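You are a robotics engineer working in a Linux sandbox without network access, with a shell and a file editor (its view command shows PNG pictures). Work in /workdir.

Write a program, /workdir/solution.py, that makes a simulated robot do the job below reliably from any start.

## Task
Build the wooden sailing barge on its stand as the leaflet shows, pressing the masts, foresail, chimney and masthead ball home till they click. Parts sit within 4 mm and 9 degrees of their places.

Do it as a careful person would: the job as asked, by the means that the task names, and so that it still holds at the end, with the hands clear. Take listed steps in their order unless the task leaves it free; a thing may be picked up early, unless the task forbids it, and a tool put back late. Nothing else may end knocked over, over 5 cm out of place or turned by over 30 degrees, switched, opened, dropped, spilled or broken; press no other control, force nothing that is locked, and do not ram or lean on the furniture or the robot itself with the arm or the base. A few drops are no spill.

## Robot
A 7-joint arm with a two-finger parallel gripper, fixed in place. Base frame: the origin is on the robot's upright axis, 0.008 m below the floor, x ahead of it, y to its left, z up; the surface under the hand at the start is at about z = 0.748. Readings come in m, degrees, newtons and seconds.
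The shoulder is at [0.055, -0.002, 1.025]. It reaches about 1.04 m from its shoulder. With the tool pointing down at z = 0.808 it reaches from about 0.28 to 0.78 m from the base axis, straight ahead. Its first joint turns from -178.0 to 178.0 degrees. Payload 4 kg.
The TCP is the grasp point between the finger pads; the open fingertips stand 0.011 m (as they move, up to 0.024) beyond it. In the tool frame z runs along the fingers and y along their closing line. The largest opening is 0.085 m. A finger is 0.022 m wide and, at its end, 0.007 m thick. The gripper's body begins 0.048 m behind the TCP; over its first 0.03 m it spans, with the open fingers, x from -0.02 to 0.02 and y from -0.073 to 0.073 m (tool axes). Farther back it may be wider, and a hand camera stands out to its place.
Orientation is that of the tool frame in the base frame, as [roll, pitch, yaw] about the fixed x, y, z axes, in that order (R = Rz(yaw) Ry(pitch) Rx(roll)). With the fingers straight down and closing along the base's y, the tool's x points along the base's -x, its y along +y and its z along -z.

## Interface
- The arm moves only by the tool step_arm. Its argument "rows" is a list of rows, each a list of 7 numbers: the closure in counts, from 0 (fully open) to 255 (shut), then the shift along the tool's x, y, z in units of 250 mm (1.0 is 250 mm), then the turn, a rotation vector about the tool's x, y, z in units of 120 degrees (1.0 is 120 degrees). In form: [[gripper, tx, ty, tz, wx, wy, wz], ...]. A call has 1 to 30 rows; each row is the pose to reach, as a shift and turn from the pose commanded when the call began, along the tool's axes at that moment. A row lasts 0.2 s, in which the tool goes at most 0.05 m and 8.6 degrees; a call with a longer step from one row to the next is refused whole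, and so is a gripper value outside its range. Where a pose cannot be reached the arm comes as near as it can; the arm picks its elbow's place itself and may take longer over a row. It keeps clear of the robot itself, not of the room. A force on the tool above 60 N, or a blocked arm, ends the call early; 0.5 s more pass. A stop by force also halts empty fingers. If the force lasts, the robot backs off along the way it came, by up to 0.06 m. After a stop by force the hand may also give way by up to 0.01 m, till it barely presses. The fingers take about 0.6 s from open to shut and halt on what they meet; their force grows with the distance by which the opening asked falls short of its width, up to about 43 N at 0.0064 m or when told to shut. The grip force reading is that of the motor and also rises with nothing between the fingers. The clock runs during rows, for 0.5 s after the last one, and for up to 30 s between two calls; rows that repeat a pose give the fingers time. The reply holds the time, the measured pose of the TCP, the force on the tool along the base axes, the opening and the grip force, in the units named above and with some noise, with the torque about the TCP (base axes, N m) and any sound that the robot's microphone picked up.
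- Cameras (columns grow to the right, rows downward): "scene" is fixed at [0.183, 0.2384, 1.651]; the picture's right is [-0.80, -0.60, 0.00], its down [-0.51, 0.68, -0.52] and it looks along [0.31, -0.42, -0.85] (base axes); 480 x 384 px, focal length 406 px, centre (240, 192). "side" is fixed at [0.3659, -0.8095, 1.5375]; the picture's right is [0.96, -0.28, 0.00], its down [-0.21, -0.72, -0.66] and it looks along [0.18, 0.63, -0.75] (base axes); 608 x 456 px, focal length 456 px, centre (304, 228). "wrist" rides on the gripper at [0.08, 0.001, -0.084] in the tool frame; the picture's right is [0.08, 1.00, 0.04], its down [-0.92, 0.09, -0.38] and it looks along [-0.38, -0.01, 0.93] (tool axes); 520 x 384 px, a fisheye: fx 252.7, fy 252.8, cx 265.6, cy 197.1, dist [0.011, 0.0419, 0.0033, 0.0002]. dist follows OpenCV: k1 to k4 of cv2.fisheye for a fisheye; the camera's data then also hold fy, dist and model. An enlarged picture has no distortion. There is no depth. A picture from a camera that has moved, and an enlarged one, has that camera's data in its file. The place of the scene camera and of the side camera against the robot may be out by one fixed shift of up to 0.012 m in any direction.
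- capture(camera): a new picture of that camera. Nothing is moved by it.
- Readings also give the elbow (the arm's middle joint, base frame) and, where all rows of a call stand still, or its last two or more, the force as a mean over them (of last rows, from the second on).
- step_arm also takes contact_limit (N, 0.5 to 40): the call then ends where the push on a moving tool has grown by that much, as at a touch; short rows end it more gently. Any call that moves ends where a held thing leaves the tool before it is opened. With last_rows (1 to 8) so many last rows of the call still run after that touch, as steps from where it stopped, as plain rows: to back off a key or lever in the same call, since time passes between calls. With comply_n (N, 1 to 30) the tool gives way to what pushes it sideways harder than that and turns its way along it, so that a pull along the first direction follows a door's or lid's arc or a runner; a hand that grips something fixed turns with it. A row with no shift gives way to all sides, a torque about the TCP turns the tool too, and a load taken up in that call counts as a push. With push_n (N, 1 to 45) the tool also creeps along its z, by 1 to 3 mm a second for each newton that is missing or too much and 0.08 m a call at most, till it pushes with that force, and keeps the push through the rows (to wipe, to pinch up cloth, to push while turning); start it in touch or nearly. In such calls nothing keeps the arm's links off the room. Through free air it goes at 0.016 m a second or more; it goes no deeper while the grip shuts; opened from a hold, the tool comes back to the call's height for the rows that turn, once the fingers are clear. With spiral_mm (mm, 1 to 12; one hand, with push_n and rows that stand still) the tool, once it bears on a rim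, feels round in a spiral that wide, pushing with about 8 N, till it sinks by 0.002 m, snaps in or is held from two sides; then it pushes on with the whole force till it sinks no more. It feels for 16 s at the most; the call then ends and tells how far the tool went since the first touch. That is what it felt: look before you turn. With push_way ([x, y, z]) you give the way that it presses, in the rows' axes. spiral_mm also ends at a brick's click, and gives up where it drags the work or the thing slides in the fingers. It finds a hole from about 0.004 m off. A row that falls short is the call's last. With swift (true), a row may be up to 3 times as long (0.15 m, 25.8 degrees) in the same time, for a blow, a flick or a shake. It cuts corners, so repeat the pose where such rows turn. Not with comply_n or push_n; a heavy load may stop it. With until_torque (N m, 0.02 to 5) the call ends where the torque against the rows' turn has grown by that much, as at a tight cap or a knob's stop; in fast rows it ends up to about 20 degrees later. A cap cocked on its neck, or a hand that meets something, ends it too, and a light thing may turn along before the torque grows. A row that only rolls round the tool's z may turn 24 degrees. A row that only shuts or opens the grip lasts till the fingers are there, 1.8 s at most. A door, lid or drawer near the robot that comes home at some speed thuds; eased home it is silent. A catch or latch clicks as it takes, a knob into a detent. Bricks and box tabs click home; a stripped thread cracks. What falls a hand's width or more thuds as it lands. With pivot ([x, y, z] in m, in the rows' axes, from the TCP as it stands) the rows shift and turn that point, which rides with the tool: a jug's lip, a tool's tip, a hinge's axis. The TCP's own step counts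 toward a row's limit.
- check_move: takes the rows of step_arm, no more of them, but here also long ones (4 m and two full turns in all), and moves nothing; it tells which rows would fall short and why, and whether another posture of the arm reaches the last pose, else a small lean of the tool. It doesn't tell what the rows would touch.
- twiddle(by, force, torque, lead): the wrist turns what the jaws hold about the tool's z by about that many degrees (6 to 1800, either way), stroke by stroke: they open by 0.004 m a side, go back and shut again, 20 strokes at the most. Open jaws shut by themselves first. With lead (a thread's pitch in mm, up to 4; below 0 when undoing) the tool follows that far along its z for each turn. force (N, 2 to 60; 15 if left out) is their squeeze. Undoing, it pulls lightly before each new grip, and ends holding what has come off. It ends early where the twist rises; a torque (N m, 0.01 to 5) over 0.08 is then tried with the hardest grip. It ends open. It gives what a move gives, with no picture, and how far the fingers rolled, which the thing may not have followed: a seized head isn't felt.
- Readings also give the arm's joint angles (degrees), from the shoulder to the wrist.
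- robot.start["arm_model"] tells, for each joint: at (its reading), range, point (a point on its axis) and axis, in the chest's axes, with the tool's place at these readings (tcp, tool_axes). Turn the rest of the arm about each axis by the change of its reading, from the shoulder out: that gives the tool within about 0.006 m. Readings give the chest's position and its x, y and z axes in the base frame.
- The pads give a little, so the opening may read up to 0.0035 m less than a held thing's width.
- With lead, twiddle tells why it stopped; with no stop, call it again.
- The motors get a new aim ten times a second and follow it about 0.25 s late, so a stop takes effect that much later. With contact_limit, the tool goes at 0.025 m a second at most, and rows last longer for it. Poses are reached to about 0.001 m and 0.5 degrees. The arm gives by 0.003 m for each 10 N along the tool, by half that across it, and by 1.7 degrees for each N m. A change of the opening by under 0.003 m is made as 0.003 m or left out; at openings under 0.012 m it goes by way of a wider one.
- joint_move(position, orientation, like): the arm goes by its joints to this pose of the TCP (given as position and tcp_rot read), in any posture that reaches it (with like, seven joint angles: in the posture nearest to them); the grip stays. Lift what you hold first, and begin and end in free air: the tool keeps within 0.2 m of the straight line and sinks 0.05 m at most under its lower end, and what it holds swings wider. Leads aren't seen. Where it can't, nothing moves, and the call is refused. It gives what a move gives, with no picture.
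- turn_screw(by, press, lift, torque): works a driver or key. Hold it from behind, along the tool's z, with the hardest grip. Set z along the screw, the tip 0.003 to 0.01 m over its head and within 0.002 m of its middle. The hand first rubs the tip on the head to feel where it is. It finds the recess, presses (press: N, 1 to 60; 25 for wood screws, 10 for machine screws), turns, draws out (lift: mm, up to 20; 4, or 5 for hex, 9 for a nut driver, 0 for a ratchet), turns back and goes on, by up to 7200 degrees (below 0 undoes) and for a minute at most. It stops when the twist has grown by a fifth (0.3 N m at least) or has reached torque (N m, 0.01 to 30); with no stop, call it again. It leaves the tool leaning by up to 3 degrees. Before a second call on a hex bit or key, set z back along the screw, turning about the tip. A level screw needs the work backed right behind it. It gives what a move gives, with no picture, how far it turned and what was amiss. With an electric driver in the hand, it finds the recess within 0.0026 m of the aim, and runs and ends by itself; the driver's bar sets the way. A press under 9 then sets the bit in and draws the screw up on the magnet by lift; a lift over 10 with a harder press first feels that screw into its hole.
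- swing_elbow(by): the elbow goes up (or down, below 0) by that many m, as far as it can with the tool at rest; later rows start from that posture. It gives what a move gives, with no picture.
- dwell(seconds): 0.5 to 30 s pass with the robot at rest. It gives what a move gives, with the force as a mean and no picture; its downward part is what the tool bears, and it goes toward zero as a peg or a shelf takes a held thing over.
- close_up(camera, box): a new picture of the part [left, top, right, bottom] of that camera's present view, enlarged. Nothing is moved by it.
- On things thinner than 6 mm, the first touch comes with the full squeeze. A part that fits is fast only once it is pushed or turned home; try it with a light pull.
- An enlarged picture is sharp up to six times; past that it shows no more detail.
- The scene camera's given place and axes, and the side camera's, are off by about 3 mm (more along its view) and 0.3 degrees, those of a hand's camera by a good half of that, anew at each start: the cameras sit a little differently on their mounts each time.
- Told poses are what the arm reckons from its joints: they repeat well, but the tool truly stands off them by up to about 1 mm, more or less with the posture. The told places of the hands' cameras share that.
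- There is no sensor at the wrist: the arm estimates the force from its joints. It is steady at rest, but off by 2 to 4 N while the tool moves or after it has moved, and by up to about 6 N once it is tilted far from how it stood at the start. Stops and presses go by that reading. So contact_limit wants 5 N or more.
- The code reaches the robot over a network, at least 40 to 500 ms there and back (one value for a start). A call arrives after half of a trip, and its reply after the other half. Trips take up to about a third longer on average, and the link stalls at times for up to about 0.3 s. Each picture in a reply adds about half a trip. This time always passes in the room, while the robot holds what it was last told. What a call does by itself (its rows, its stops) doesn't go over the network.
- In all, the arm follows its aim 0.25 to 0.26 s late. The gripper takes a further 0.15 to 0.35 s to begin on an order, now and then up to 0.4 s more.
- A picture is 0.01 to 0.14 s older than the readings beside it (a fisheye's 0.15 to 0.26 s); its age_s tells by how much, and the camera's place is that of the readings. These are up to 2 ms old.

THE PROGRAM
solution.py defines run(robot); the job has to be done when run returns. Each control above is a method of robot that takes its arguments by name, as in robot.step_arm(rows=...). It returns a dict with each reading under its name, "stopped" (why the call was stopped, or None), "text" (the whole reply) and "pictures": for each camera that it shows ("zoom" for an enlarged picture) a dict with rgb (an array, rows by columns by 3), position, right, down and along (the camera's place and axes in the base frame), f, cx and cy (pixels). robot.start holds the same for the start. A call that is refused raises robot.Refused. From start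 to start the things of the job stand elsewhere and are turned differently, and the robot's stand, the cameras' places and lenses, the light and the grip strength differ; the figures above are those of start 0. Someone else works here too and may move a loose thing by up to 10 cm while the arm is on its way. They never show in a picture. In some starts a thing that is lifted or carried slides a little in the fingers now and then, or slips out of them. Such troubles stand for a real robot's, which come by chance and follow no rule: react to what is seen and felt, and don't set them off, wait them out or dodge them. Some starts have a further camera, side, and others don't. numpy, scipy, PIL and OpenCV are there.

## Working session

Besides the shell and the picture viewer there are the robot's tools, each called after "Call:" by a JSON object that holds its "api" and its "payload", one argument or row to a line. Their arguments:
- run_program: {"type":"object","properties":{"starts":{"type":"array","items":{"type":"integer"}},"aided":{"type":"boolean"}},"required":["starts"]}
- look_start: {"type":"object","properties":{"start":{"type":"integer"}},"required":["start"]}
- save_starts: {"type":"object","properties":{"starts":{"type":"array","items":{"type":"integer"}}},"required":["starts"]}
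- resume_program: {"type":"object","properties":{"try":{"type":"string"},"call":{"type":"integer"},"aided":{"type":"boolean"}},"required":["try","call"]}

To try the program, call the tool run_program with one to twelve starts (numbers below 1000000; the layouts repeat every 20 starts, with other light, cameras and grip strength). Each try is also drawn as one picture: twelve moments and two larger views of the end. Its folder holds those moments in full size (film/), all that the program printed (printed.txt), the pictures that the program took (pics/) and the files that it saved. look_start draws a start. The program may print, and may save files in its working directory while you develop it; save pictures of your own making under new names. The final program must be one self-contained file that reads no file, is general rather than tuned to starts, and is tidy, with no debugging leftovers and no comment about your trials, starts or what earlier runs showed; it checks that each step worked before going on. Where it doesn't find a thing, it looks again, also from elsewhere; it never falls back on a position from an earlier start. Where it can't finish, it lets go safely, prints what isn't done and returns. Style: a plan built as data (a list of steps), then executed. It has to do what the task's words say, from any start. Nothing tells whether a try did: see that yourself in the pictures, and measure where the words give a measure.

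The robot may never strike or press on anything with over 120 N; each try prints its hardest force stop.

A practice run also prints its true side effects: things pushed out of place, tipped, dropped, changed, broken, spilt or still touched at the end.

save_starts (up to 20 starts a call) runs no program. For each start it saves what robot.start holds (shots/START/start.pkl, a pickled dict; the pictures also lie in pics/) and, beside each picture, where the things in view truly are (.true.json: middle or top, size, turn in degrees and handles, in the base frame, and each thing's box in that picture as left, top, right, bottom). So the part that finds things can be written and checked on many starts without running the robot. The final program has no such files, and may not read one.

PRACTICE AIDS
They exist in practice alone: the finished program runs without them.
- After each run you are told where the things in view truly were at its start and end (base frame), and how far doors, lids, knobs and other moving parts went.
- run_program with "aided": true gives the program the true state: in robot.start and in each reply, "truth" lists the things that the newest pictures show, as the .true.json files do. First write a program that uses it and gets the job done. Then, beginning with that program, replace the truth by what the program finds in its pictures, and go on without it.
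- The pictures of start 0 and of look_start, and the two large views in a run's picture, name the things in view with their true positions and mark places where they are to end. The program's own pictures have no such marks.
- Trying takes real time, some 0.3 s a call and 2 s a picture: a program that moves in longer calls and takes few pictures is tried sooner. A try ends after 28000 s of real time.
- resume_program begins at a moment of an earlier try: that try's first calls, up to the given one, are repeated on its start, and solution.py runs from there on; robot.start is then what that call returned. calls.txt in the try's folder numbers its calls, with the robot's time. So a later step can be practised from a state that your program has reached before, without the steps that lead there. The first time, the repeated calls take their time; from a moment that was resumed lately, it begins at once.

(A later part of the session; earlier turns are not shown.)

```bash
cd /workdir && ls && wc -l src/* dev/*.py && cat build.sh && cat src/a_geometry.py src/b_kit.py
```

```text
__pycache__
build.sh
dev
pics
runs
shots
solution.py
src
start0
stats0.py
   236 src/a_geometry.py
   142 src/b_kit.py
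   190 src/c_vision.py
   154 src/d_arm.py
   163 src/e_bench.py
   191 src/f_spot.py
   173 src/g_grasp.py
   113 src/h_hand.py
    35 src/i_survey.py
   351 src/j_build.py
    62 dev/collect_base.py
    15 dev/fit_ball.py
    34 dev/fit_ball2.py
    10 dev/fit_barrel.py
    16 dev/fit_hull.py
    34 dev/fit_parts.py
    12 dev/fit_stand.py
    17 dev/leaf.py
    44 dev/lib.py
    17 dev/mk_layouts.py
    15 dev/mont.py
    26 dev/ortho.py
    98 dev/pm.py
     6 dev/prof.py
    54 dev/rec.py
    14 dev/show.py
    71 dev/sim.py
     4 dev/sub.py
     9 dev/t_board.py
    24 dev/t_plan.py
    13 dev/t_spot.py
    10 dev/t_un.py
     4 dev/t_v.py
    11 dev/x_survey.py
  2368 total
#!/bin/bash
# ./build.sh dev  -> with recorder;  ./build.sh -> final
cd /workdir
if [ "$1" = dev ]; then cat src/*.py $2 dev/rec.py > solution.py; else cat src/*.py | grep -v '# DEV$' > solution.py; fi
python3 -m py_compile solution.py && wc -l solution.py
"""Builds the wooden sailing barge on its stand, in the order of the leaflet.

Every piece has a small edge model that is fitted to the hand camera's pictures.
Lengths are in millimetres and angles in degrees; poses are 4 x 4 matrices in the base frame.
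"""
import contextlib
import functools
import itertools
from collections import Counter, namedtuple

import cv2
import numpy as np
from scipy.spatial import ConvexHull, cKDTree
from scipy.spatial.transform import Rotation

# ---------------------------------------------------------------- poses

X, Y, Z = np.eye(3)


def unit(v):
    v = np.asarray(v, float)
    return v / np.maximum(np.linalg.norm(v, axis=-1, keepdims=True), 1e-9)


def turn(axis, degrees):
    return cv2.Rodrigues(unit(axis) * np.radians(degrees))[0]


def turn_vector(rotation):
    return Rotation.from_matrix(rotation).as_rotvec(degrees=True)


def angle(a, b):
    return np.degrees(np.arccos(np.clip(unit(a) @ unit(b), -1, 1)))


def turn_onto(a, b):
    axis = np.cross(a, b)
    if np.linalg.norm(axis) < 1e-9:
        axis = np.cross(a, X if abs(unit(a)[0]) < 0.9 else Y)
    return turn(axis, angle(a, b))


def pose(position=(0, 0, 0), rotation=np.eye(3)):
    T = np.zeros(np.shape(rotation)[:-2] + (4, 4))
    T[..., :3, :3], T[..., :3, 3], T[..., 3, 3] = rotation, position, 1
    return T


def inverse(T):
    return pose(-T[:3, :3].T @ T[:3, 3], T[:3, :3].T)


def apply(T, points):
    return np.asarray(points, float) @ T[:3, :3].T + T[:3, 3]


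def shifted(T, shift):
    return pose(T[:3, 3] + shift, T[:3, :3])


def turned_about(T, point, rotation):
    return pose(point + rotation @ (T[:3, 3] - point), rotation @ T[:3, :3])


def apart(A, B):
    """The distance and the angle between two poses."""
    return np.linalg.norm(A[:3, 3] - B[:3, 3]), np.linalg.norm(turn_vector(A[:3, :3].T @ B[:3, :3]))


def between(A, B, share):
    first, last = Rotation.from_matrix(A[:3, :3]), Rotation.from_matrix(B[:3, :3])
    return pose(A[:3, 3] + share * (B[:3, 3] - A[:3, 3]), (first * (first.inv() * last) ** share).as_matrix())


# ---------------------------------------------------------------- shapes

Piece = namedtuple("Piece", "rings colour kind")


def oblong(x0, x1, y0, y1):
    return np.array([(x0, y0), (x1, y0), (x1, y1), (x0, y1)], float)


def square(side, x=0.0, y=0.0):
    return oblong(-side / 2, side / 2, -side / 2, side / 2) + (x, y)


def circle(diameter, x=0.0, y=0.0, sides=20):
    a = np.arange(sides) * 2 * np.pi / sides
    return np.c_[np.cos(a), np.sin(a)] * diameter / 2 + (x, y)


def at_height(outline, z):
    return np.c_[outline, np.full(len(outline), float(z))]


def stack(colour, *levels, kind="solid"):
    """A convex solid through outlines at rising heights."""
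    return Piece(np.array([at_height(outline, z) for outline, z in levels]), colour, kind)


def prism(colour, outline, z0, z1):
    return stack(colour, (outline, z0), (outline, z1))


def turned(colour, *profile):
    """A solid of revolution through pairs of diameter and height."""
    return stack(colour, *[(circle(diameter), z) for diameter, z in profile])


def plate(colour, outline, y0, y1):
    """An upright plate with a convex outline in x and z."""
    return Piece(np.array([[(x, y, z) for x, z in outline] for y in (y0, y1)], float), colour, "solid")


def peg(shape, width, tip, x, y, z0, z1, taper):
    return stack("wood", (shape(width, x, y), z0), (shape(width, x, y), z1 - taper), (shape(tip, x, y), z1))


def mouth(outline, z):
    """The rim of a hole in a level face."""
    return Piece(at_height(outline, z)[None], None, "mark")


def porthole(diameter, x, y, z):
    return Piece(at_height(circle(diameter, x, z), y)[None][..., [0, 2, 1]], None, "mark")


def piece_faces(piece):
    """Outward normals of a piece's side faces (band, side, 3) and of its two ends."""
    rings = piece.rings
    ahead = np.roll(rings, -1, axis=1)
    sides = unit(np.cross(ahead[1:] - rings[:-1], rings[1:] - ahead[:-1]))
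    end = unit(np.cross(rings[0], ahead[0]).sum(0))
    if piece.kind == "solid" and end @ (rings[-1].mean(0) - rings[0].mean(0)) < 0:
        sides, end = -sides, -end
    return sides, end


def piece_edges(piece):
    """Rows of start, end and the normals of the two faces that meet in an edge."""
    rings = piece.rings
    ahead = np.roll(rings, -1, axis=1)
    sides, end = piece_faces(piece)
    cap = np.broadcast_to(end, rings[:1].shape)
    if piece.kind == "mark":
        return np.stack([rings, ahead, cap, -cap], 2).reshape(-1, 4, 3)
    bands = np.concatenate([-cap, sides, cap] if piece.kind == "solid" else [sides[-1:], sides, sides[-1:]])
    around = np.stack([rings, ahead, bands[:-1], bands[1:]], 2)
    along = np.stack([rings[:-1], rings[1:], sides, np.roll(sides, 1, axis=1)], 2)
    return np.concatenate([around, along]).reshape(-1, 4, 3)


def piece_skin(piece, spacing):
    """Points spread over a piece's surface, with their normals."""
    rings = piece.rings
    ahead = np.roll(rings, -1, axis=1)
    sides, end = piece_faces(piece)
    corners = [np.stack([rings[:-1], ahead[:-1], ahead[1:]], 2), np.stack([rings[:-1], ahead[1:], rings[1:]], 2)]
    normals = [sides, sides]
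    for k, sign in ((0, -1), (-1, 1)) if piece.kind == "solid" else ():
        corners.append(np.stack([rings[k], ahead[k], np.broadcast_to(rings[k].mean(0), rings[k].shape)], 1)[None])
        normals.append(np.broadcast_to(sign * end, rings[:1].shape))
    corners, normals = np.concatenate(corners).reshape(-1, 3, 3), np.concatenate(normals).reshape(-1, 3)
    legs = corners[:, 1:] - corners[:, :1]
    area = np.cumsum(np.linalg.norm(np.cross(legs[:, 0], legs[:, 1]), axis=1) / 2)
    count = np.arange(int(area[-1] / spacing ** 2) + 1)
    face = np.searchsorted(area, (count + 0.5) / len(count) * area[-1])
    share = (0.5 + count[:, None] * (0.7548777, 0.5698403)) % 1
    share = np.where(share.sum(1, keepdims=True) > 1, 1 - share, share)
    return corners[face, 0] + np.einsum("nk,nkj->nj", share, legs[face]), normals[face]


def thinned(points, cell):
    """The first of the points in each cell of a grid."""
    return points[np.unique(np.floor(points / cell) @ (1, 1e3, 1e6), return_index=True)[1]]


class Shape:
    """A rigid thing made of pieces: its edges for fitting and its skin for colours and collisions."""

    def __init__(self, pieces, scale=1.0, spacing=1.0):
        self.pieces = [p._replace(rings=p.rings * scale) for p in pieces]
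        self.edges = np.concatenate([piece_edges(p) for p in self.pieces])
        start, end, first, second = self.edges.transpose(1, 0, 2)
        count = np.maximum(1, np.round(np.linalg.norm(end - start, axis=1) / spacing)).astype(int)
        self.edge_of = np.repeat(np.arange(len(count)), count)
        self.share = np.concatenate([(np.arange(n) + 0.5) / n for n in count])[:, None]
        self.dots = start[self.edge_of] + self.share * (end - start)[self.edge_of]
        self.tangents = unit(end - start)[self.edge_of]
        self.lengths = (np.linalg.norm(end - start, axis=1) / count)[self.edge_of]
        self.sharp = (first * second).sum(1) < np.cos(np.radians(35))
        bodies = [p for p in self.pieces if p.kind != "mark"]
        self.solids = [p.rings.reshape(-1, 3) for p in bodies]
        self.walls = [np.unique(ConvexHull(p.rings.reshape(-1, 3)).equations.round(4), axis=0)
                      for p in bodies if p.kind == "solid"]
        self.corners = np.concatenate(self.solids)
        self.middle = (self.corners.min(0) + self.corners.max(0)) / 2
        self.radius = np.linalg.norm(self.corners - self.middle, axis=1).max()
        skins = [piece_skin(p, 2.0 * spacing) for p in bodies]
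        skin, normals = (np.concatenate(a) for a in zip(*skins))
        colours = np.concatenate([[p.colour] * len(s[0]) for p, s in zip(bodies, skins)])
        outside = ~self.contains(skin + 0.3 * normals)
        self.skin, self.normals, self.colours = skin[outside], normals[outside], colours[outside]
        self.cloud = thinned(np.concatenate([self.corners, self.dots[self.sharp[self.edge_of]], self.skin]), 3.5)
        self.boxes = np.array([np.c_[solid.min(0), solid.max(0)] for solid in self.solids])

    def contains(self, points, margin=0.0):
        inside = np.zeros(len(points), bool)
        for walls in self.walls:
            inside |= (points @ walls[:, :3].T + walls[:, 3]).max(1) < margin
        return inside

    def hides(self, points, eye, margin=-0.15):
        """Which of the points this shape hides from the eye; all in the shape's own frame."""
        hidden = np.zeros(len(points), bool)
        for walls in self.walls:
            here = walls[:, :3] @ points.T + walls[:, 3:] - margin
            rate = (walls[:, :3] @ eye + walls[:, 3] - margin)[:, None] - here + 1e-9
            crossing = -here / rate
            hidden |= np.where(rate < 0, crossing, 0).max(0, initial=0) < np.where(rate > 0, crossing, 1).min(0)
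        return hidden

    def visible_dots(self, eye, most=400):
        """Indices of edge dots that show from the eye, evenly spread along the edges."""
        sight = unit(eye - self.edges[:, 0])
        first, second = (self.edges[:, 2] * sight).sum(1), (self.edges[:, 3] * sight).sum(1)
        outline = (first > 0) != (second > 0)
        index = np.flatnonzero((outline | (self.sharp & (np.minimum(first, second) > 0.08)))[self.edge_of])
        run = np.cumsum(self.lengths[index])
        index = index[np.unique(np.searchsorted(run, (np.arange(most) + 0.5) / most * run[-1]))]
        return index[~self.hides(self.dots[index], eye)]


# ---------------------------------------------------------------- the kit and the plan
# The hull's frame has its origin on the deck, x towards the bow and y to port. A seated part has the
# same axes, with its origin at the foot of its hole or post. The kit's true size is measured on the hull.

WATER, TABLE = -49.6, -58.3
BOARD, RIM = (-342.5, 326.0, -199.8, 123.6), 10.4
HOLDERS = {"main mast": (303, 76.7, 21.7), "foresail": (303, -9.5, 19.7), "small mast": (-243, 76.7, 19.7)}
ROUND = 24

Grip = namedtuple("Grip", "axis box cost", defaults=[0.0])
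Design = namedtuple("Design", "pieces turns lead grips")
Step = namedtuple("Step", "part host place clicks")


def hull_pieces():
    side = [(-166, 34.5), (-132.45, 44.1), (-94.2, 47.95), (78.25, 47.95), (111.75, 42.2), (137.6, 30.65),
            (157, 16.1), (169, 3)]
    deck = np.array([(x, -y) for x, y in side] + side[::-1])
    pieces = [stack("wood", (deck * (0.9, 0.8), -30), (deck, 0))]
    for x, y in ((-155.4, 0), (11.16, 38.3), (11.16, -38.3)):
        pieces.append(peg(square, 6.78, 3.27, x, y, 0, 19.2, 2.83))
    for (x, height), y in itertools.product(((-88.36, 19.24), (118.38, 17.3)), (-15.3, 15.3)):
        pieces.append(peg(circle, 5.63, 2.47, x, y, 0, height, 3.7))
    for x, outer, inner in ((-122.83, 16, 10.85), (45.63, 17.9, 12.77), (143.28, 16, 10.85)):
        pieces += [prism("green", square(outer, x), 0, 17.3), mouth(square(inner, x), 17.3)]
    for x0, x1 in ((-58.15, 24.96), (67.21, 96.75)):
        foot, top = oblong(x0, x1, -16.66, 16.66), oblong(x0 + 1.9, x1 - 1.9, -14.75, 14.75)
        pieces.append(stack("wood", (foot, 0), (foot, 3.65), (top, 6.9)))
    return pieces


def board_pieces():
    """The board first, then the hull's stand, the masts' holders and the bare posts."""
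    pieces = [prism("wood", oblong(*BOARD), TABLE, WATER), prism("wood", oblong(-118, 118, -46, 46), WATER, -40)]
    pieces += [prism("wood", square(side, x, y), WATER, WATER + 23) for x, y, side in HOLDERS.values()]
    pieces.append(prism("wood", square(7.7, -243), WATER, WATER + 30))
    for x, y, offset in ((-264.5, -96, 4), (-242, -158, 0), (293.5, -158, 0)):
        pieces += [prism("wood", square(16, x, y), WATER, WATER + 34),
                   peg(square, 6.75, 3.3, x + offset, y, WATER + 34, WATER + 52, 2.8)]
    return pieces


def leeboard(side):
    blade = [(8.53, 14.58), (-8.94, 14.58), (-63.02, -2.51), (-66.65, -13.62), (-57.52, -26.41), (8.53, 1.91)]
    inner, joint, outer = side * np.array([-8.55, 10.45, 16.15])
    return Design([prism("wood", oblong(-8.53, 8.53, *sorted((inner, joint))), 0, 14.87), mouth(square(7.56), 14.87),
                   mouth(square(9.2), 0), plate("wood", blade, joint, outer)], 1, 19.2,
                  [Grip(Y, (-8.5, 8.5, inner, outer, 0, 14.8)), Grip(X, (-8.53, 8.53, inner, joint, 0, 14.8), 0.2),
                   Grip(turn(Y, -20.4) @ Z, (-40, -8, joint, outer, -2.9, 18.0), 0.5)])


def mast_grips(side, z0, z1, axes=(X, Y)):
    return [Grip(axis, (-side / 2, side / 2, -side / 2, side / 2, z0, z1)) for axis in axes]


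# turns: in how many turns about z a part looks alike. lead: how far it slides to its seat.
# A grip closes along its axis on two faces of its box, which is turned with a slanting axis.
KIT = {
    "port leeboard": leeboard(1),
    "starboard leeboard": leeboard(-1),
    "rudder": Design(
        [prism("white", oblong(-11.86, 8.56, -8.56, 8.56), 0, 14.9), mouth(square(7.5), 14.9), mouth(square(9.2), 0),
         plate("white", [(-12, -28.47), (-12, 14.54), (-19.08, 14.54), (-41.93, -13.89), (-41.93, -28.47)], -3.73, 3.73)],
        1, 19.2, [Grip(Y, (-11.8, 8.5, -8.56, 8.56, 0, 14.9)), Grip(X, (-41.93, -12, -3.7, 3.7, -28.4, -13.9), 0.5),
                  Grip(Z, (-11.8, 8.5, -8.5, 8.5, 0, 14.9))]),
    "windlass": Design(
        [prism("blue", oblong(-8.52, 8.52, *span), 0, 18.82) for span in ((8.75, 21.9), (-21.9, -8.75))]
        + [plate("blue", circle(13.37, 0, 10.85), -8.75, 8.75)]
        + [mouth(circle(width, 0, y), z) for y in (-15.3, 15.3) for width, z in ((8.6, 0), (7.07, 18.82))],
        2, 17.3, [Grip(Y, (-8.5, 8.5, -21.9, 21.9, 0, 18.8)), Grip(X, (-8.52, 8.52, 8.8, 21.9, 0, 18.8), 0.3)]),
    "short hatch cover": Design(
        [prism("green", oblong(-18.9, 18.9, -20.78, 20.78), 0, 15.05), mouth(oblong(-15.5, 15.5, -17.4, 17.4), 0),
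         peg(circle, 12.26, 5.57, 0, 0, 15.05, 27.87, 7.25)],
        2, 6.9, [Grip(axis, (-18.9, 18.9, -20.78, 20.78, 0, 15)) for axis in (X, Y)]),
    "long hatch cover": Design(
        [prism("green", oblong(-45.62, 45.62, -20.76, 20.76), 0, 15), mouth(oblong(-42.2, 42.2, -17.4, 17.4), 0)]
        + [peg(circle, 5.67, 2.5, 22.6 * k, 0, 15, 28.7, 3.45) for k in (-1.5, -0.5, 0.5, 1.5)],
        2, 6.9, [Grip(Y, (x - 15, x + 15, -20.76, 20.76, 0, 15)) for x in (0, 25)]),
    "deck cabin": Design(
        [prism("white", oblong(-19.07, 19.07, -24.84, 24.84), 0, 20.42), peg(circle, 5.64, 2.54, 0, 0, 20.42, 31.24, 3.64)]
        + [mouth(circle(width, 0, y), z) for y in (-15.33, 15.33) for width, z in ((8.5, 0), (6.94, 20.42))]
        + [porthole(8.2, x, y, 10.8) for x in (-9.58, 9.58) for y in (-24.84, 24.84)],
        2, 19.2, [Grip(axis, (-19.07, 19.07, -24.84, 24.84, 0, 20.4)) for axis in (X, Y)]),
    "barrel": Design(
        [turned("wood", (15.83, 0), (18.64, 4.6), (19.13, 11.5), (18.64, 18.4), (15.83, 23.02)),
         turned("black", (17.8, 2.9), (18.73, 4.78)), turned("black", (18.73, 18.24), (17.8, 20.12)),
         mouth(circle(8.4), 0), mouth(circle(6.8), 23.02)],
        ROUND, 13.7, [Grip(Y, (-2, 2, -9.55, 9.55, 5, 18))]),
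    "lifebuoy": Design(
        [Piece(np.array([at_height(circle(24.44 + 10.6 * np.cos(a), sides=24), 5.3 + 5.3 * np.sin(a))
                         for a in np.linspace(0, 2 * np.pi, 17)]), "striped", "ring")],
        ROUND, 12.8, [Grip(Y, (-2, 2, -17.5, 17.5, 2, 8.6))]),
    "chimney": Design(
        [prism("black", circle(13.47), 0, 22.16), prism("black", circle(16.35), 22.16, 26.04),
         mouth(circle(8.1), 0), mouth(circle(6.54), 26.04)],
        ROUND, 10.8, [Grip(Y, (-2, 2, -8.17, 8.17, 14, 26))]),
    "foresail": Design(
        [prism("wood", square(7.67), 0, 44),
         plate("white", [(-3.8, 33.45), (-3.8, 43.3), (-81.35, 121.6), (-74.5, 35.3)], -1.82, 1.82)],
        1, 17.3, mast_grips(7.67, 24, 44, [Y])
        + [Grip(Y, (-42, -24, -1.82, 1.82, 44, 62), 1.5), Grip(Y, (-77, -59, -1.82, 1.82, 78, 96), 1.8)]),
    "main mast": Design(
        [prism("wood", square(9.6), 0, 124.6), prism("wood", square(15.24), 124.6, 127.5),
         prism("wood", square(7.72), 127.5, 160.9), peg(circle, 5.75, 2.6, 0, 0, 160.9, 172, 3.66),
         plate("rust", [(-4.8, 44.9), (-4.8, 121), (-84.3, 128.6), (-107.2, 42.9)], -1.84, 1.84)],
        1, 17.3, mast_grips(7.72, 130, 160) + mast_grips(9.6, 85, 115, [Y])),
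    "small mast": Design(
        [prism("wood", square(7.71), 0, 100),
         plate("rust", [(-3.85, 37.9), (-3.85, 87.3), (-44.1, 102.6), (-57.5, 35.9)], -1.84, 1.84)],
        1, 17.3, mast_grips(7.71, 72, 100, [Y]) + mast_grips(7.71, 88, 100, [X])),
    "topsail": Design(
        [prism("wood", square(15.13), 0, 33), mouth(square(8.52), 33), mouth(square(10.1), 0),
         plate("ochre", [(-7.56, 33), (-81.8, 6.44), (-7.56, 1.08)], -1.82, 1.82)],
        1, 44.5, mast_grips(15.13, 8, 33, [Y]) + [Grip(X, (-7.56, 7.56, *span, 16, 24), 1.5) for span in ((4.5, 7.5), (-7.5, -4.5))]
        + [Grip(Z, (-7.5, 7.5, -7.5, 7.5, 0, 33))]),
    "masthead ball": Design(
        [turned("red", (13, 0), (18.2, 3.9), (18.8, 8.6), (16.6, 13.35), (13.9, 15.8), (9.9, 17.7), (4.9, 18.8)),
         mouth(circle(8), 0)],
        ROUND, 8.0, [Grip(Y, (-2, 2, -9.4, 9.4, 2, 12))]),
}

PLAN = [
    Step("port leeboard", "hull", (11.16, 38.3, 0), False),
    Step("starboard leeboard", "hull", (11.16, -38.3, 0), False),
    Step("rudder", "hull", (-155.4, 0, 0), False),
    Step("windlass", "hull", (118.38, 0, 0), False),
    Step("short hatch cover", "hull", (81.98, 0, 0), False),
    Step("long hatch cover", "hull", (-16.6, 0, 0), False),
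    Step("deck cabin", "hull", (-88.36, 0, 0), False),
    Step("barrel", "long hatch cover", (-33.9, 0, 15), False),
    Step("barrel", "long hatch cover", (-11.3, 0, 15), False),
    Step("barrel", "long hatch cover", (11.3, 0, 15), False),
    Step("barrel", "long hatch cover", (33.9, 0, 15), False),
    Step("lifebuoy", "short hatch cover", (0, 0, 15.05), False),
    Step("chimney", "deck cabin", (0, 0, 20.42), True),
    Step("foresail", "hull", (143.28, 0, 0), True),
    Step("main mast", "hull", (45.63, 0, 0), True),
    Step("small mast", "hull", (-122.83, 0, 0), True),
    Step("topsail", "main mast", (0, 0, 127.5), False),
    Step("masthead ball", "main mast", (0, 0, 164), True),
]
```

```bash
cd /workdir && cat src/c_vision.py src/d_arm.py
```

```text
# ---------------------------------------------------------------- pictures and edge fitting

Match = namedtuple("Match", "index normal offset strength rising miss")


def camera_pose(picture):
    axes = np.array([picture["right"], picture["down"], picture["along"]], float).T
    return pose(np.array(picture["position"]) * 1000, Rotation.from_matrix(axes).as_matrix())


class View:
    """An undistorted picture, with the camera's pose and the tool's pose when it was taken."""

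    def __init__(self, picture, tool, mount=np.eye(4)):
        self.told, self.tool = camera_pose(picture), tool
        self.remount(mount)
        self.f = picture["f"]
        self.centre = np.array([picture["cx"], picture["cy"]]) - 0.5
        self.rgb = np.asarray(picture["rgb"])
        self.size = np.array(self.rgb.shape[1::-1])
        self.smooth = cv2.GaussianBlur(self.rgb.astype(np.float32), (0, 0), 1.0)
        self.covered = np.zeros(self.rgb.shape[:2], np.uint8)

    def remount(self, mount):
        """Corrects the camera's told pose by a small motion in the tool's frame."""
        self.camera = self.tool @ mount @ inverse(self.tool) @ self.told
        self.eye = self.camera[:3, 3]

    def project(self, points):
        local = (points - self.eye) @ self.camera[:3, :3]
        return local[..., :2] / np.maximum(local[..., 2:], 5.0) * self.f + self.centre

    def rays(self, pixels):
        flat = (np.asarray(pixels, float) - self.centre) / self.f
        return unit(np.concatenate([flat, np.ones_like(flat[..., :1])], -1) @ self.camera[:3, :3].T)

    def on_level(self, pixels, z):
        rays = self.rays(pixels)
        return self.eye + rays * (z - self.eye[2]) / np.minimum(rays[..., 2:], -0.02)

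    def zoom_at(self, point):
        """Pixels per millimetre at a point."""
        return self.f / max((point - self.eye) @ self.camera[:3, 2], 5.0)

    def shows(self, pixels, border=4):
        inside = ((pixels > border) & (pixels < self.size - 1 - border)).all(-1)
        return inside & (self.pick(self.covered, pixels) == 0)

    def pick(self, image, pixels):
        at = np.clip(np.rint(pixels).astype(int), 0, self.size - 1)
        return image[at[..., 1], at[..., 0]]

    def paint(self, mask, solids, grow=0):
        for corners in solids:
            outline = cv2.convexHull(np.rint(self.project(corners)).astype(np.int32))
            cv2.fillConvexPoly(mask, outline, 1)
            if grow:
                cv2.polylines(mask, [outline], True, 1, 2 * int(grow) + 1)
        return mask


def in_sight(points, view, blockers):
    """Which points lie in the picture, and behind none of the blockers (pairs of shape and pose)."""
    keep = view.shows(view.project(points))
    sight = unit(points - view.eye)
    for other, at in blockers:
        offset = apply(at, other.middle) - view.eye
        test = keep & (offset @ offset - (sight @ offset) ** 2 < other.radius ** 2)
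        if test.any():
            keep[test] = ~other.hides(apply(inverse(at), points[test]), apply(inverse(at), view.eye))
    return keep


def match_edges(shape, T, view, reach, most=400, blockers=()):
    """Looks across each visible model edge, up to reach mm, for the likeliest edge in the picture."""
    index = shape.visible_dots(apply(inverse(T), view.eye), most)
    points = apply(T, shape.dots[index])
    keep = in_sight(points, view, blockers)
    index, points = index[keep], points[keep]
    if len(index) < 5:
        return None
    pixels = view.project(points)
    along = unit(view.project(points + 0.1 * shape.tangents[index] @ T[:3, :3].T) - pixels)
    normal = along[:, ::-1] * (1, -1)
    span = int(np.clip(reach * view.zoom_at(points.mean(0)), 3, 40))
    steps = np.arange(-span - 2, span + 3)
    grid = (pixels[:, None, None] + steps[:, None] * normal[:, None, None]
            + np.array([-2, 0, 2])[:, None, None] * along[:, None, None]).astype(np.float32)
    strips = cv2.remap(view.smooth, grid.reshape(len(index), -1, 2), None, cv2.INTER_LINEAR,
                       borderMode=cv2.BORDER_REPLICATE).reshape(len(index), 3, -1, 3)
    profile = strips.mean(1)
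    change = (profile[:, 2:] - profile[:, :-2]) / 2
    across = np.linalg.norm(change, axis=2)
    aslant = np.linalg.norm(strips[:, 2, 2:-2] - strips[:, 0, 2:-2], axis=2) / 4
    middle = across[:, 1:-1]
    peak = (middle >= across[:, :-2]) & (middle >= across[:, 2:]) & (aslant < 0.45 * middle + 0.3)
    merit = np.where(peak, middle / (middle + 6.0), 0) * np.exp(-0.8 * (steps[2:-2] / span) ** 2)
    rows, best = np.arange(len(index)), merit.argmax(1)
    before, top, after = (across[rows, best + k] for k in range(3))
    miss = best - span + np.clip((before - after) / (2 * (before - 2 * top + after) - 1e-6), -0.5, 0.5)
    strength = np.where(peak[rows, best] & view.shows(pixels + miss[:, None] * normal), top, 0)
    return Match(index, normal, (pixels * normal).sum(1) + miss, strength,
                 np.sign(change[rows, best].sum(1)), miss)


def edge_errors(shape, T, view, match):
    """The matched dots, their distances from their picture edges, and how those grow as the dots move."""
    points = apply(T, shape.dots[match.index])
    local = (points - view.eye) @ view.camera[:3, :3]
    flat = local[:, :2] / local[:, 2:]
    error = ((flat * view.f + view.centre) * match.normal).sum(1) - match.offset
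    slope = np.c_[match.normal, -(flat * match.normal).sum(1)] * view.f / local[:, 2:]
    return points, error, slope @ view.camera[:3, :3].T


def edge_weights(match, error, tolerance):
    return match.strength ** 2 / (match.strength ** 2 + 6.0) / (1 + (error / tolerance) ** 2) ** 2


def trust(shift, tilt, axes=np.eye(3)):
    """How firmly a pose is known beforehand: spreads in mm and degrees along and about the given axes."""
    weight = np.zeros((6, 6))
    weight[:3, :3] = axes / np.square(np.broadcast_to(shift, 3)) @ axes.T
    weight[3:, 3:] = axes / np.square(np.radians(np.broadcast_to(tilt, 3))) @ axes.T
    return weight


def fit_pose(shape, T, views, prior, reaches=(3.0, 1.5, 0.8), anchor=None, pivot=None, most=300, blockers=()):
    """Moves a shape till its edges lie on those of the pictures; the prior ties it to the anchor pose."""
    anchor = T if anchor is None else anchor
    pivot = shape.middle if pivot is None else pivot
    for reach in reaches:
        matches = [(view, match_edges(shape, T, view, reach, most, blockers)) for view in views]
        for narrowing in (1.0, 0.6, 0.35):
            centre = apply(T, pivot)
            away = np.r_[centre - apply(anchor, pivot), cv2.Rodrigues(T[:3, :3] @ anchor[:3, :3].T)[0].ravel()]
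            matrix, pull = prior.copy(), prior @ away
            for view, match in matches:
                if match is not None:
                    points, error, slope = edge_errors(shape, T, view, match)
                    tolerance = max(1.2, reach * narrowing * view.zoom_at(centre))
                    weight = edge_weights(match, error, tolerance) * min(1, 60 / len(error)) / tolerance
                    rows = np.c_[slope, np.cross(points - centre, slope)]
                    matrix += rows.T * weight @ rows
                    pull += rows.T @ (weight * error)
            step = -np.linalg.solve(matrix, pull)
            T = shifted(turned_about(T, centre, cv2.Rodrigues(step[3:])[0]), step[:3])
    return T


def edge_support(shape, T, views, blockers=()):
    """The share of a shape's visible edges that the pictures bear out."""
    found = []
    for view in views:
        match = match_edges(shape, T, view, 0.6, 300, blockers)
        if match is not None:
            tolerance = max(1.3, 0.45 * view.zoom_at(apply(T, shape.middle)))
            found.append(match.strength ** 2 / (match.strength ** 2 + 3.0) * np.exp(-(match.miss / tolerance) ** 4))
    return float(np.concatenate(found).mean()) if found else 0.0


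class EdgeChart:
    """For each of twelve directions, how near every pixel is to a picture edge that runs that way."""

    def __init__(self, view, spread):
        self.view = view
        across, down = (cv2.Sobel(view.smooth, cv2.CV_32F, *order) for order in ((1, 0), (0, 1)))
        edges = cv2.Canny(np.int16(across), np.int16(down), 18, 40, L2gradient=True) > 0
        heading = np.arctan2(2 * (across * down).sum(2), (across ** 2 - down ** 2).sum(2)) / (2 * np.pi) * 12
        self.nearness = np.array([
            np.exp(-(cv2.distanceTransform(np.uint8(~(edges & (abs((heading - k + 6) % 12 - 6) < 1.3))),
                                           cv2.DIST_L2, 3).clip(0, 5 * spread) / spread) ** 2) for k in range(12)])
        self.nearness[:, view.covered > 0] = 0.3
        self.nearness = np.uint8(self.nearness * 255)

    def best_shift(self, shape, T, shifts, most=90):
        """The score and pose of the shift that brings a shape's edges nearest to the picture's."""
        view = self.view
        index = shape.visible_dots(apply(inverse(T), view.eye), most)
        points = apply(T, shape.dots[index])
        pixels = view.project(points)
        along = view.project(points + 0.1 * shape.tangents[index] @ T[:3, :3].T) - pixels
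        heading = np.rint(np.arctan2(along[:, 0], -along[:, 1]) / np.pi * 12).astype(int) % 12
        middle = points.mean(0)
        cells, offsets = (np.rint(p).astype(int) @ (1, view.size[0])
                          for p in (pixels, view.project(middle + shifts) - view.project(middle)))
        scores = self.nearness.take((cells + heading * view.size.prod())[:, None] + offsets, mode="clip").mean(0) / 255
        return scores.max(), shifted(T, shifts[scores.argmax()])


# ---------------------------------------------------------------- the arm and the hand

UPPER_ARM, FOREARM, WRIST_TO_TCP = 420.8, 314.3, 309.5
FULL_OPENING = 85.2
SLACK = 8.0
DOWNWARD = turn(X, 180)


class Trouble(Exception):
    """A step did not work out as intended."""


class Lost(Trouble):
    """A step cannot be done however often it is tried."""


def ramp(value, start, end):
    """Nothing up to start, rising to one at end, and infinite beyond."""
    share = (value - start) / (end - start)
    return np.where(share > 1, np.inf, np.maximum(share, 0) ** 2)


def fingertip(opening):
    """How far the fingertips stand beyond the TCP."""
    return np.sqrt(57.5 ** 2 - (opening / 2 - 5.7) ** 2) - 32.8


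def finger_boxes(opening):
    half, tip = opening / 2, fingertip(opening)
    boxes = np.array([(-11, 11, half, half + 7.5, tip - 38, tip), (-8, 8, half, half + 14, tip - 45, tip - 4),
                      (-20, 20, min(half + 2, 8), half + 32, -60, tip - 38)]).reshape(-1, 3, 2)
    return np.concatenate([boxes, np.sort(boxes * [[1], [-1], [1]])])


def box_corners(boxes):
    return np.stack([boxes[:, range(3), ends] for ends in itertools.product((0, 1), repeat=3)], 1)


class Arm:
    """Moves the tool, and knows which poses suit the arm and how much room the hand takes."""

    def __init__(self, robot):
        self.robot = robot
        self.clicked = False
        self.note(robot.start)
        self.aim, self.rests = self.tool, 1
        self.closure = 0.0
        self.shoulder = (np.array(robot.start["chest position"]) + robot.start["arm_model"]["point"][0] * (X + Y)) * 1000
        x, y, z = apply(inverse(self.tool), np.array(robot.start["pictures"]["wrist"]["position"]) * 1000)
        self.body = np.array([(-22, 22, -75, 75, -95, -46), (-41, 41, -48, 48, -145, -62), (-52, 52, -52, 52, -350, -138),
                              (35, 96, -50, 50, -176, -128), (-63, -35, -18, 18, -125, -75),
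                              (35, x + 26, y - 21, y + 21, -128, z + 13)]).reshape(-1, 3, 2)

    def note(self, reply):
        self.tool = pose(np.array(reply["position"]) * 1000,
                         Rotation.from_euler("xyz", reply["tcp_rot"], degrees=True).as_matrix())
        self.opening = reply["opening"] * 1000
        self.joints = np.array(reply["joint angles"])
        self.clicked |= any(sound in str(reply.get("heard")) for sound in ("snap", "click"))

    def boxes(self, opening):
        return np.concatenate([finger_boxes(opening), self.body])

    def joints_for(self, tools):
        """The joint angles, with the elbow straight up, for one tool pose or an array of them."""
        def twist(a, b, axis):
            return np.arctan2((np.cross(a, b) * axis).sum(-1), (a * b).sum(-1))

        ahead = tools[..., :3, 2]
        x, y, z = np.moveaxis(tools[..., :3, 3] - WRIST_TO_TCP * ahead - self.shoulder, -1, 0)
        bearing, out = np.arctan2(y, x), np.hypot(x, y)
        bend = np.arccos(np.clip((out ** 2 + z ** 2 - UPPER_ARM ** 2 - FOREARM ** 2) / (2 * UPPER_ARM * FOREARM), -1, 1))
        stoop = np.arctan2(out, z) - np.arctan2(FOREARM * np.sin(bend), UPPER_ARM + FOREARM * np.cos(bend))
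        outward = np.stack([np.cos(bearing), np.sin(bearing), 0 * x], -1)
        forearm = np.sin(stoop + bend)[..., None] * outward + np.cos(stoop + bend)[..., None] * Z
        hinge = unit(np.cross(forearm, ahead))
        return np.degrees(np.stack([bearing, stoop, 0 * x, bend, twist(np.cross(Z, outward), hinge, -forearm),
                                    twist(forearm, ahead, hinge), twist(hinge, -tools[..., :3, 1], -ahead)], -1))

    def strain(self, tools, slack=0.0):
        """Zero for easy poses, growing towards the arm's limits, and infinite beyond; slack widens the limits."""
        _, stoop, _, bend, swivel, flex, roll = np.moveaxis(self.joints_for(tools), -1, 0)
        ranges = [(bend, 50, 20), (bend, 118, 133), (stoop + bend, 170, 190), (abs(swivel), 90, 135), (flex, 32, 14),
                  (flex, 96, 110), (abs(roll), 115, 155)]
        return 1.5 * sum(ramp(value, easy, limit + slack * np.sign(limit - easy)) for value, easy, limit in ranges)

    def polar(self, tool):
        """Bearing, radius and height of a pose, the tool's lean and its spin, all as seen from the shoulder."""
        x, y, _ = tool[:3, 3] - self.shoulder
        bearing = np.degrees(np.arctan2(y, x))
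        rotation = turn(Z, -bearing) @ tool[:3, :3]
        lean = turn_onto(-Z, rotation[:, 2])
        front = lean.T @ rotation[:, 0]
        return np.r_[bearing, np.hypot(x, y), tool[2, 3], turn_vector(lean)[:2], np.degrees(np.arctan2(front[1], front[0]))]

    def from_polar(self, values):
        bearing, radius, height, roll, pitch, spin = np.atleast_2d(values).T
        swing = Rotation.from_rotvec(bearing[:, None] * Z, degrees=True)
        lean = Rotation.from_rotvec(np.c_[roll, pitch, 0 * roll], degrees=True)
        return pose(swing.apply(np.c_[radius, 0 * radius, height]) + self.shoulder * (X + Y),
                    (swing * lean * Rotation.from_rotvec(spin[:, None] * Z, degrees=True)).as_matrix() @ DOWNWARD)

    def follow(self, poses, **options):
        """Takes the tool through the poses, one a row, and lets it settle; tells whether it got to the last."""
        poses = list(poses) + [poses[-1]] * 2
        for rows in np.array_split(poses, (len(poses) - 1) // 30 + 1):
            steps = inverse(self.aim) @ rows
            reply = self.robot.step_arm(rows=[np.r_[self.closure, T[:3, 3] / 250, turn_vector(T[:3, :3]) / 120].tolist()
                                              for T in steps], **options)
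            self.note(reply)
            self.aim = self.aim @ steps[-1]
            shift, swing = apart(self.aim, self.tool)
            if reply["stopped"] or shift > 6 or swing > 3 or "push_n" in options:
                self.aim, self.rests = self.tool, 0
                return False
            self.rests += 1
            self.aim = between(self.aim, self.tool, max(1 / self.rests, 0.25 if shift < 1.3 else 1))
        return True

    def move(self, goal, stride=25.0, **options):
        shift, swing = apart(self.aim, goal)
        count = int(max(shift / stride, swing / 7.5)) + 1
        return self.follow([between(self.aim, goal, (k + 1) / count) for k in range(count)], **options)

    def touch_down(self, goal, near):
        """Goes gently towards a pose, a little more firmly after each touch; tells whether it came that near."""
        for limit in (6, 9, 12):
            self.move(goal, 3.0, contact_limit=limit)
            if apart(self.tool, goal)[0] < near:
                return True
        return False

    def press(self, force, **options):
        """Pushes straight down with a force, from where the tool touches."""
        self.follow([self.aim] * 8, push_n=force, push_way=(-self.aim[2, :3]).tolist(), **options)

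    def raise_elbow(self):
        if abs(self.joints[2]) > 30:
            self.note(self.robot.swing_elbow(by=0.3))
            self.aim, self.rests = self.tool, 1

    def jump(self, goal):
        """Goes by the joints, ending with the elbow up."""
        self.note(self.robot.joint_move(position=(goal[:3, 3] / 1000).tolist(), like=self.joints_for(goal).tolist(),
                                        orientation=Rotation.from_matrix(goal[:3, :3]).as_euler("xyz", degrees=True).tolist()))
        self.aim, self.rests = self.tool, 1

    def set_fingers(self, opening):
        closure = float(np.clip((FULL_OPENING - opening) / FULL_OPENING * 255, 0, 255))
        if closure != self.closure:
            self.closure = closure
            self.follow([self.aim])
```

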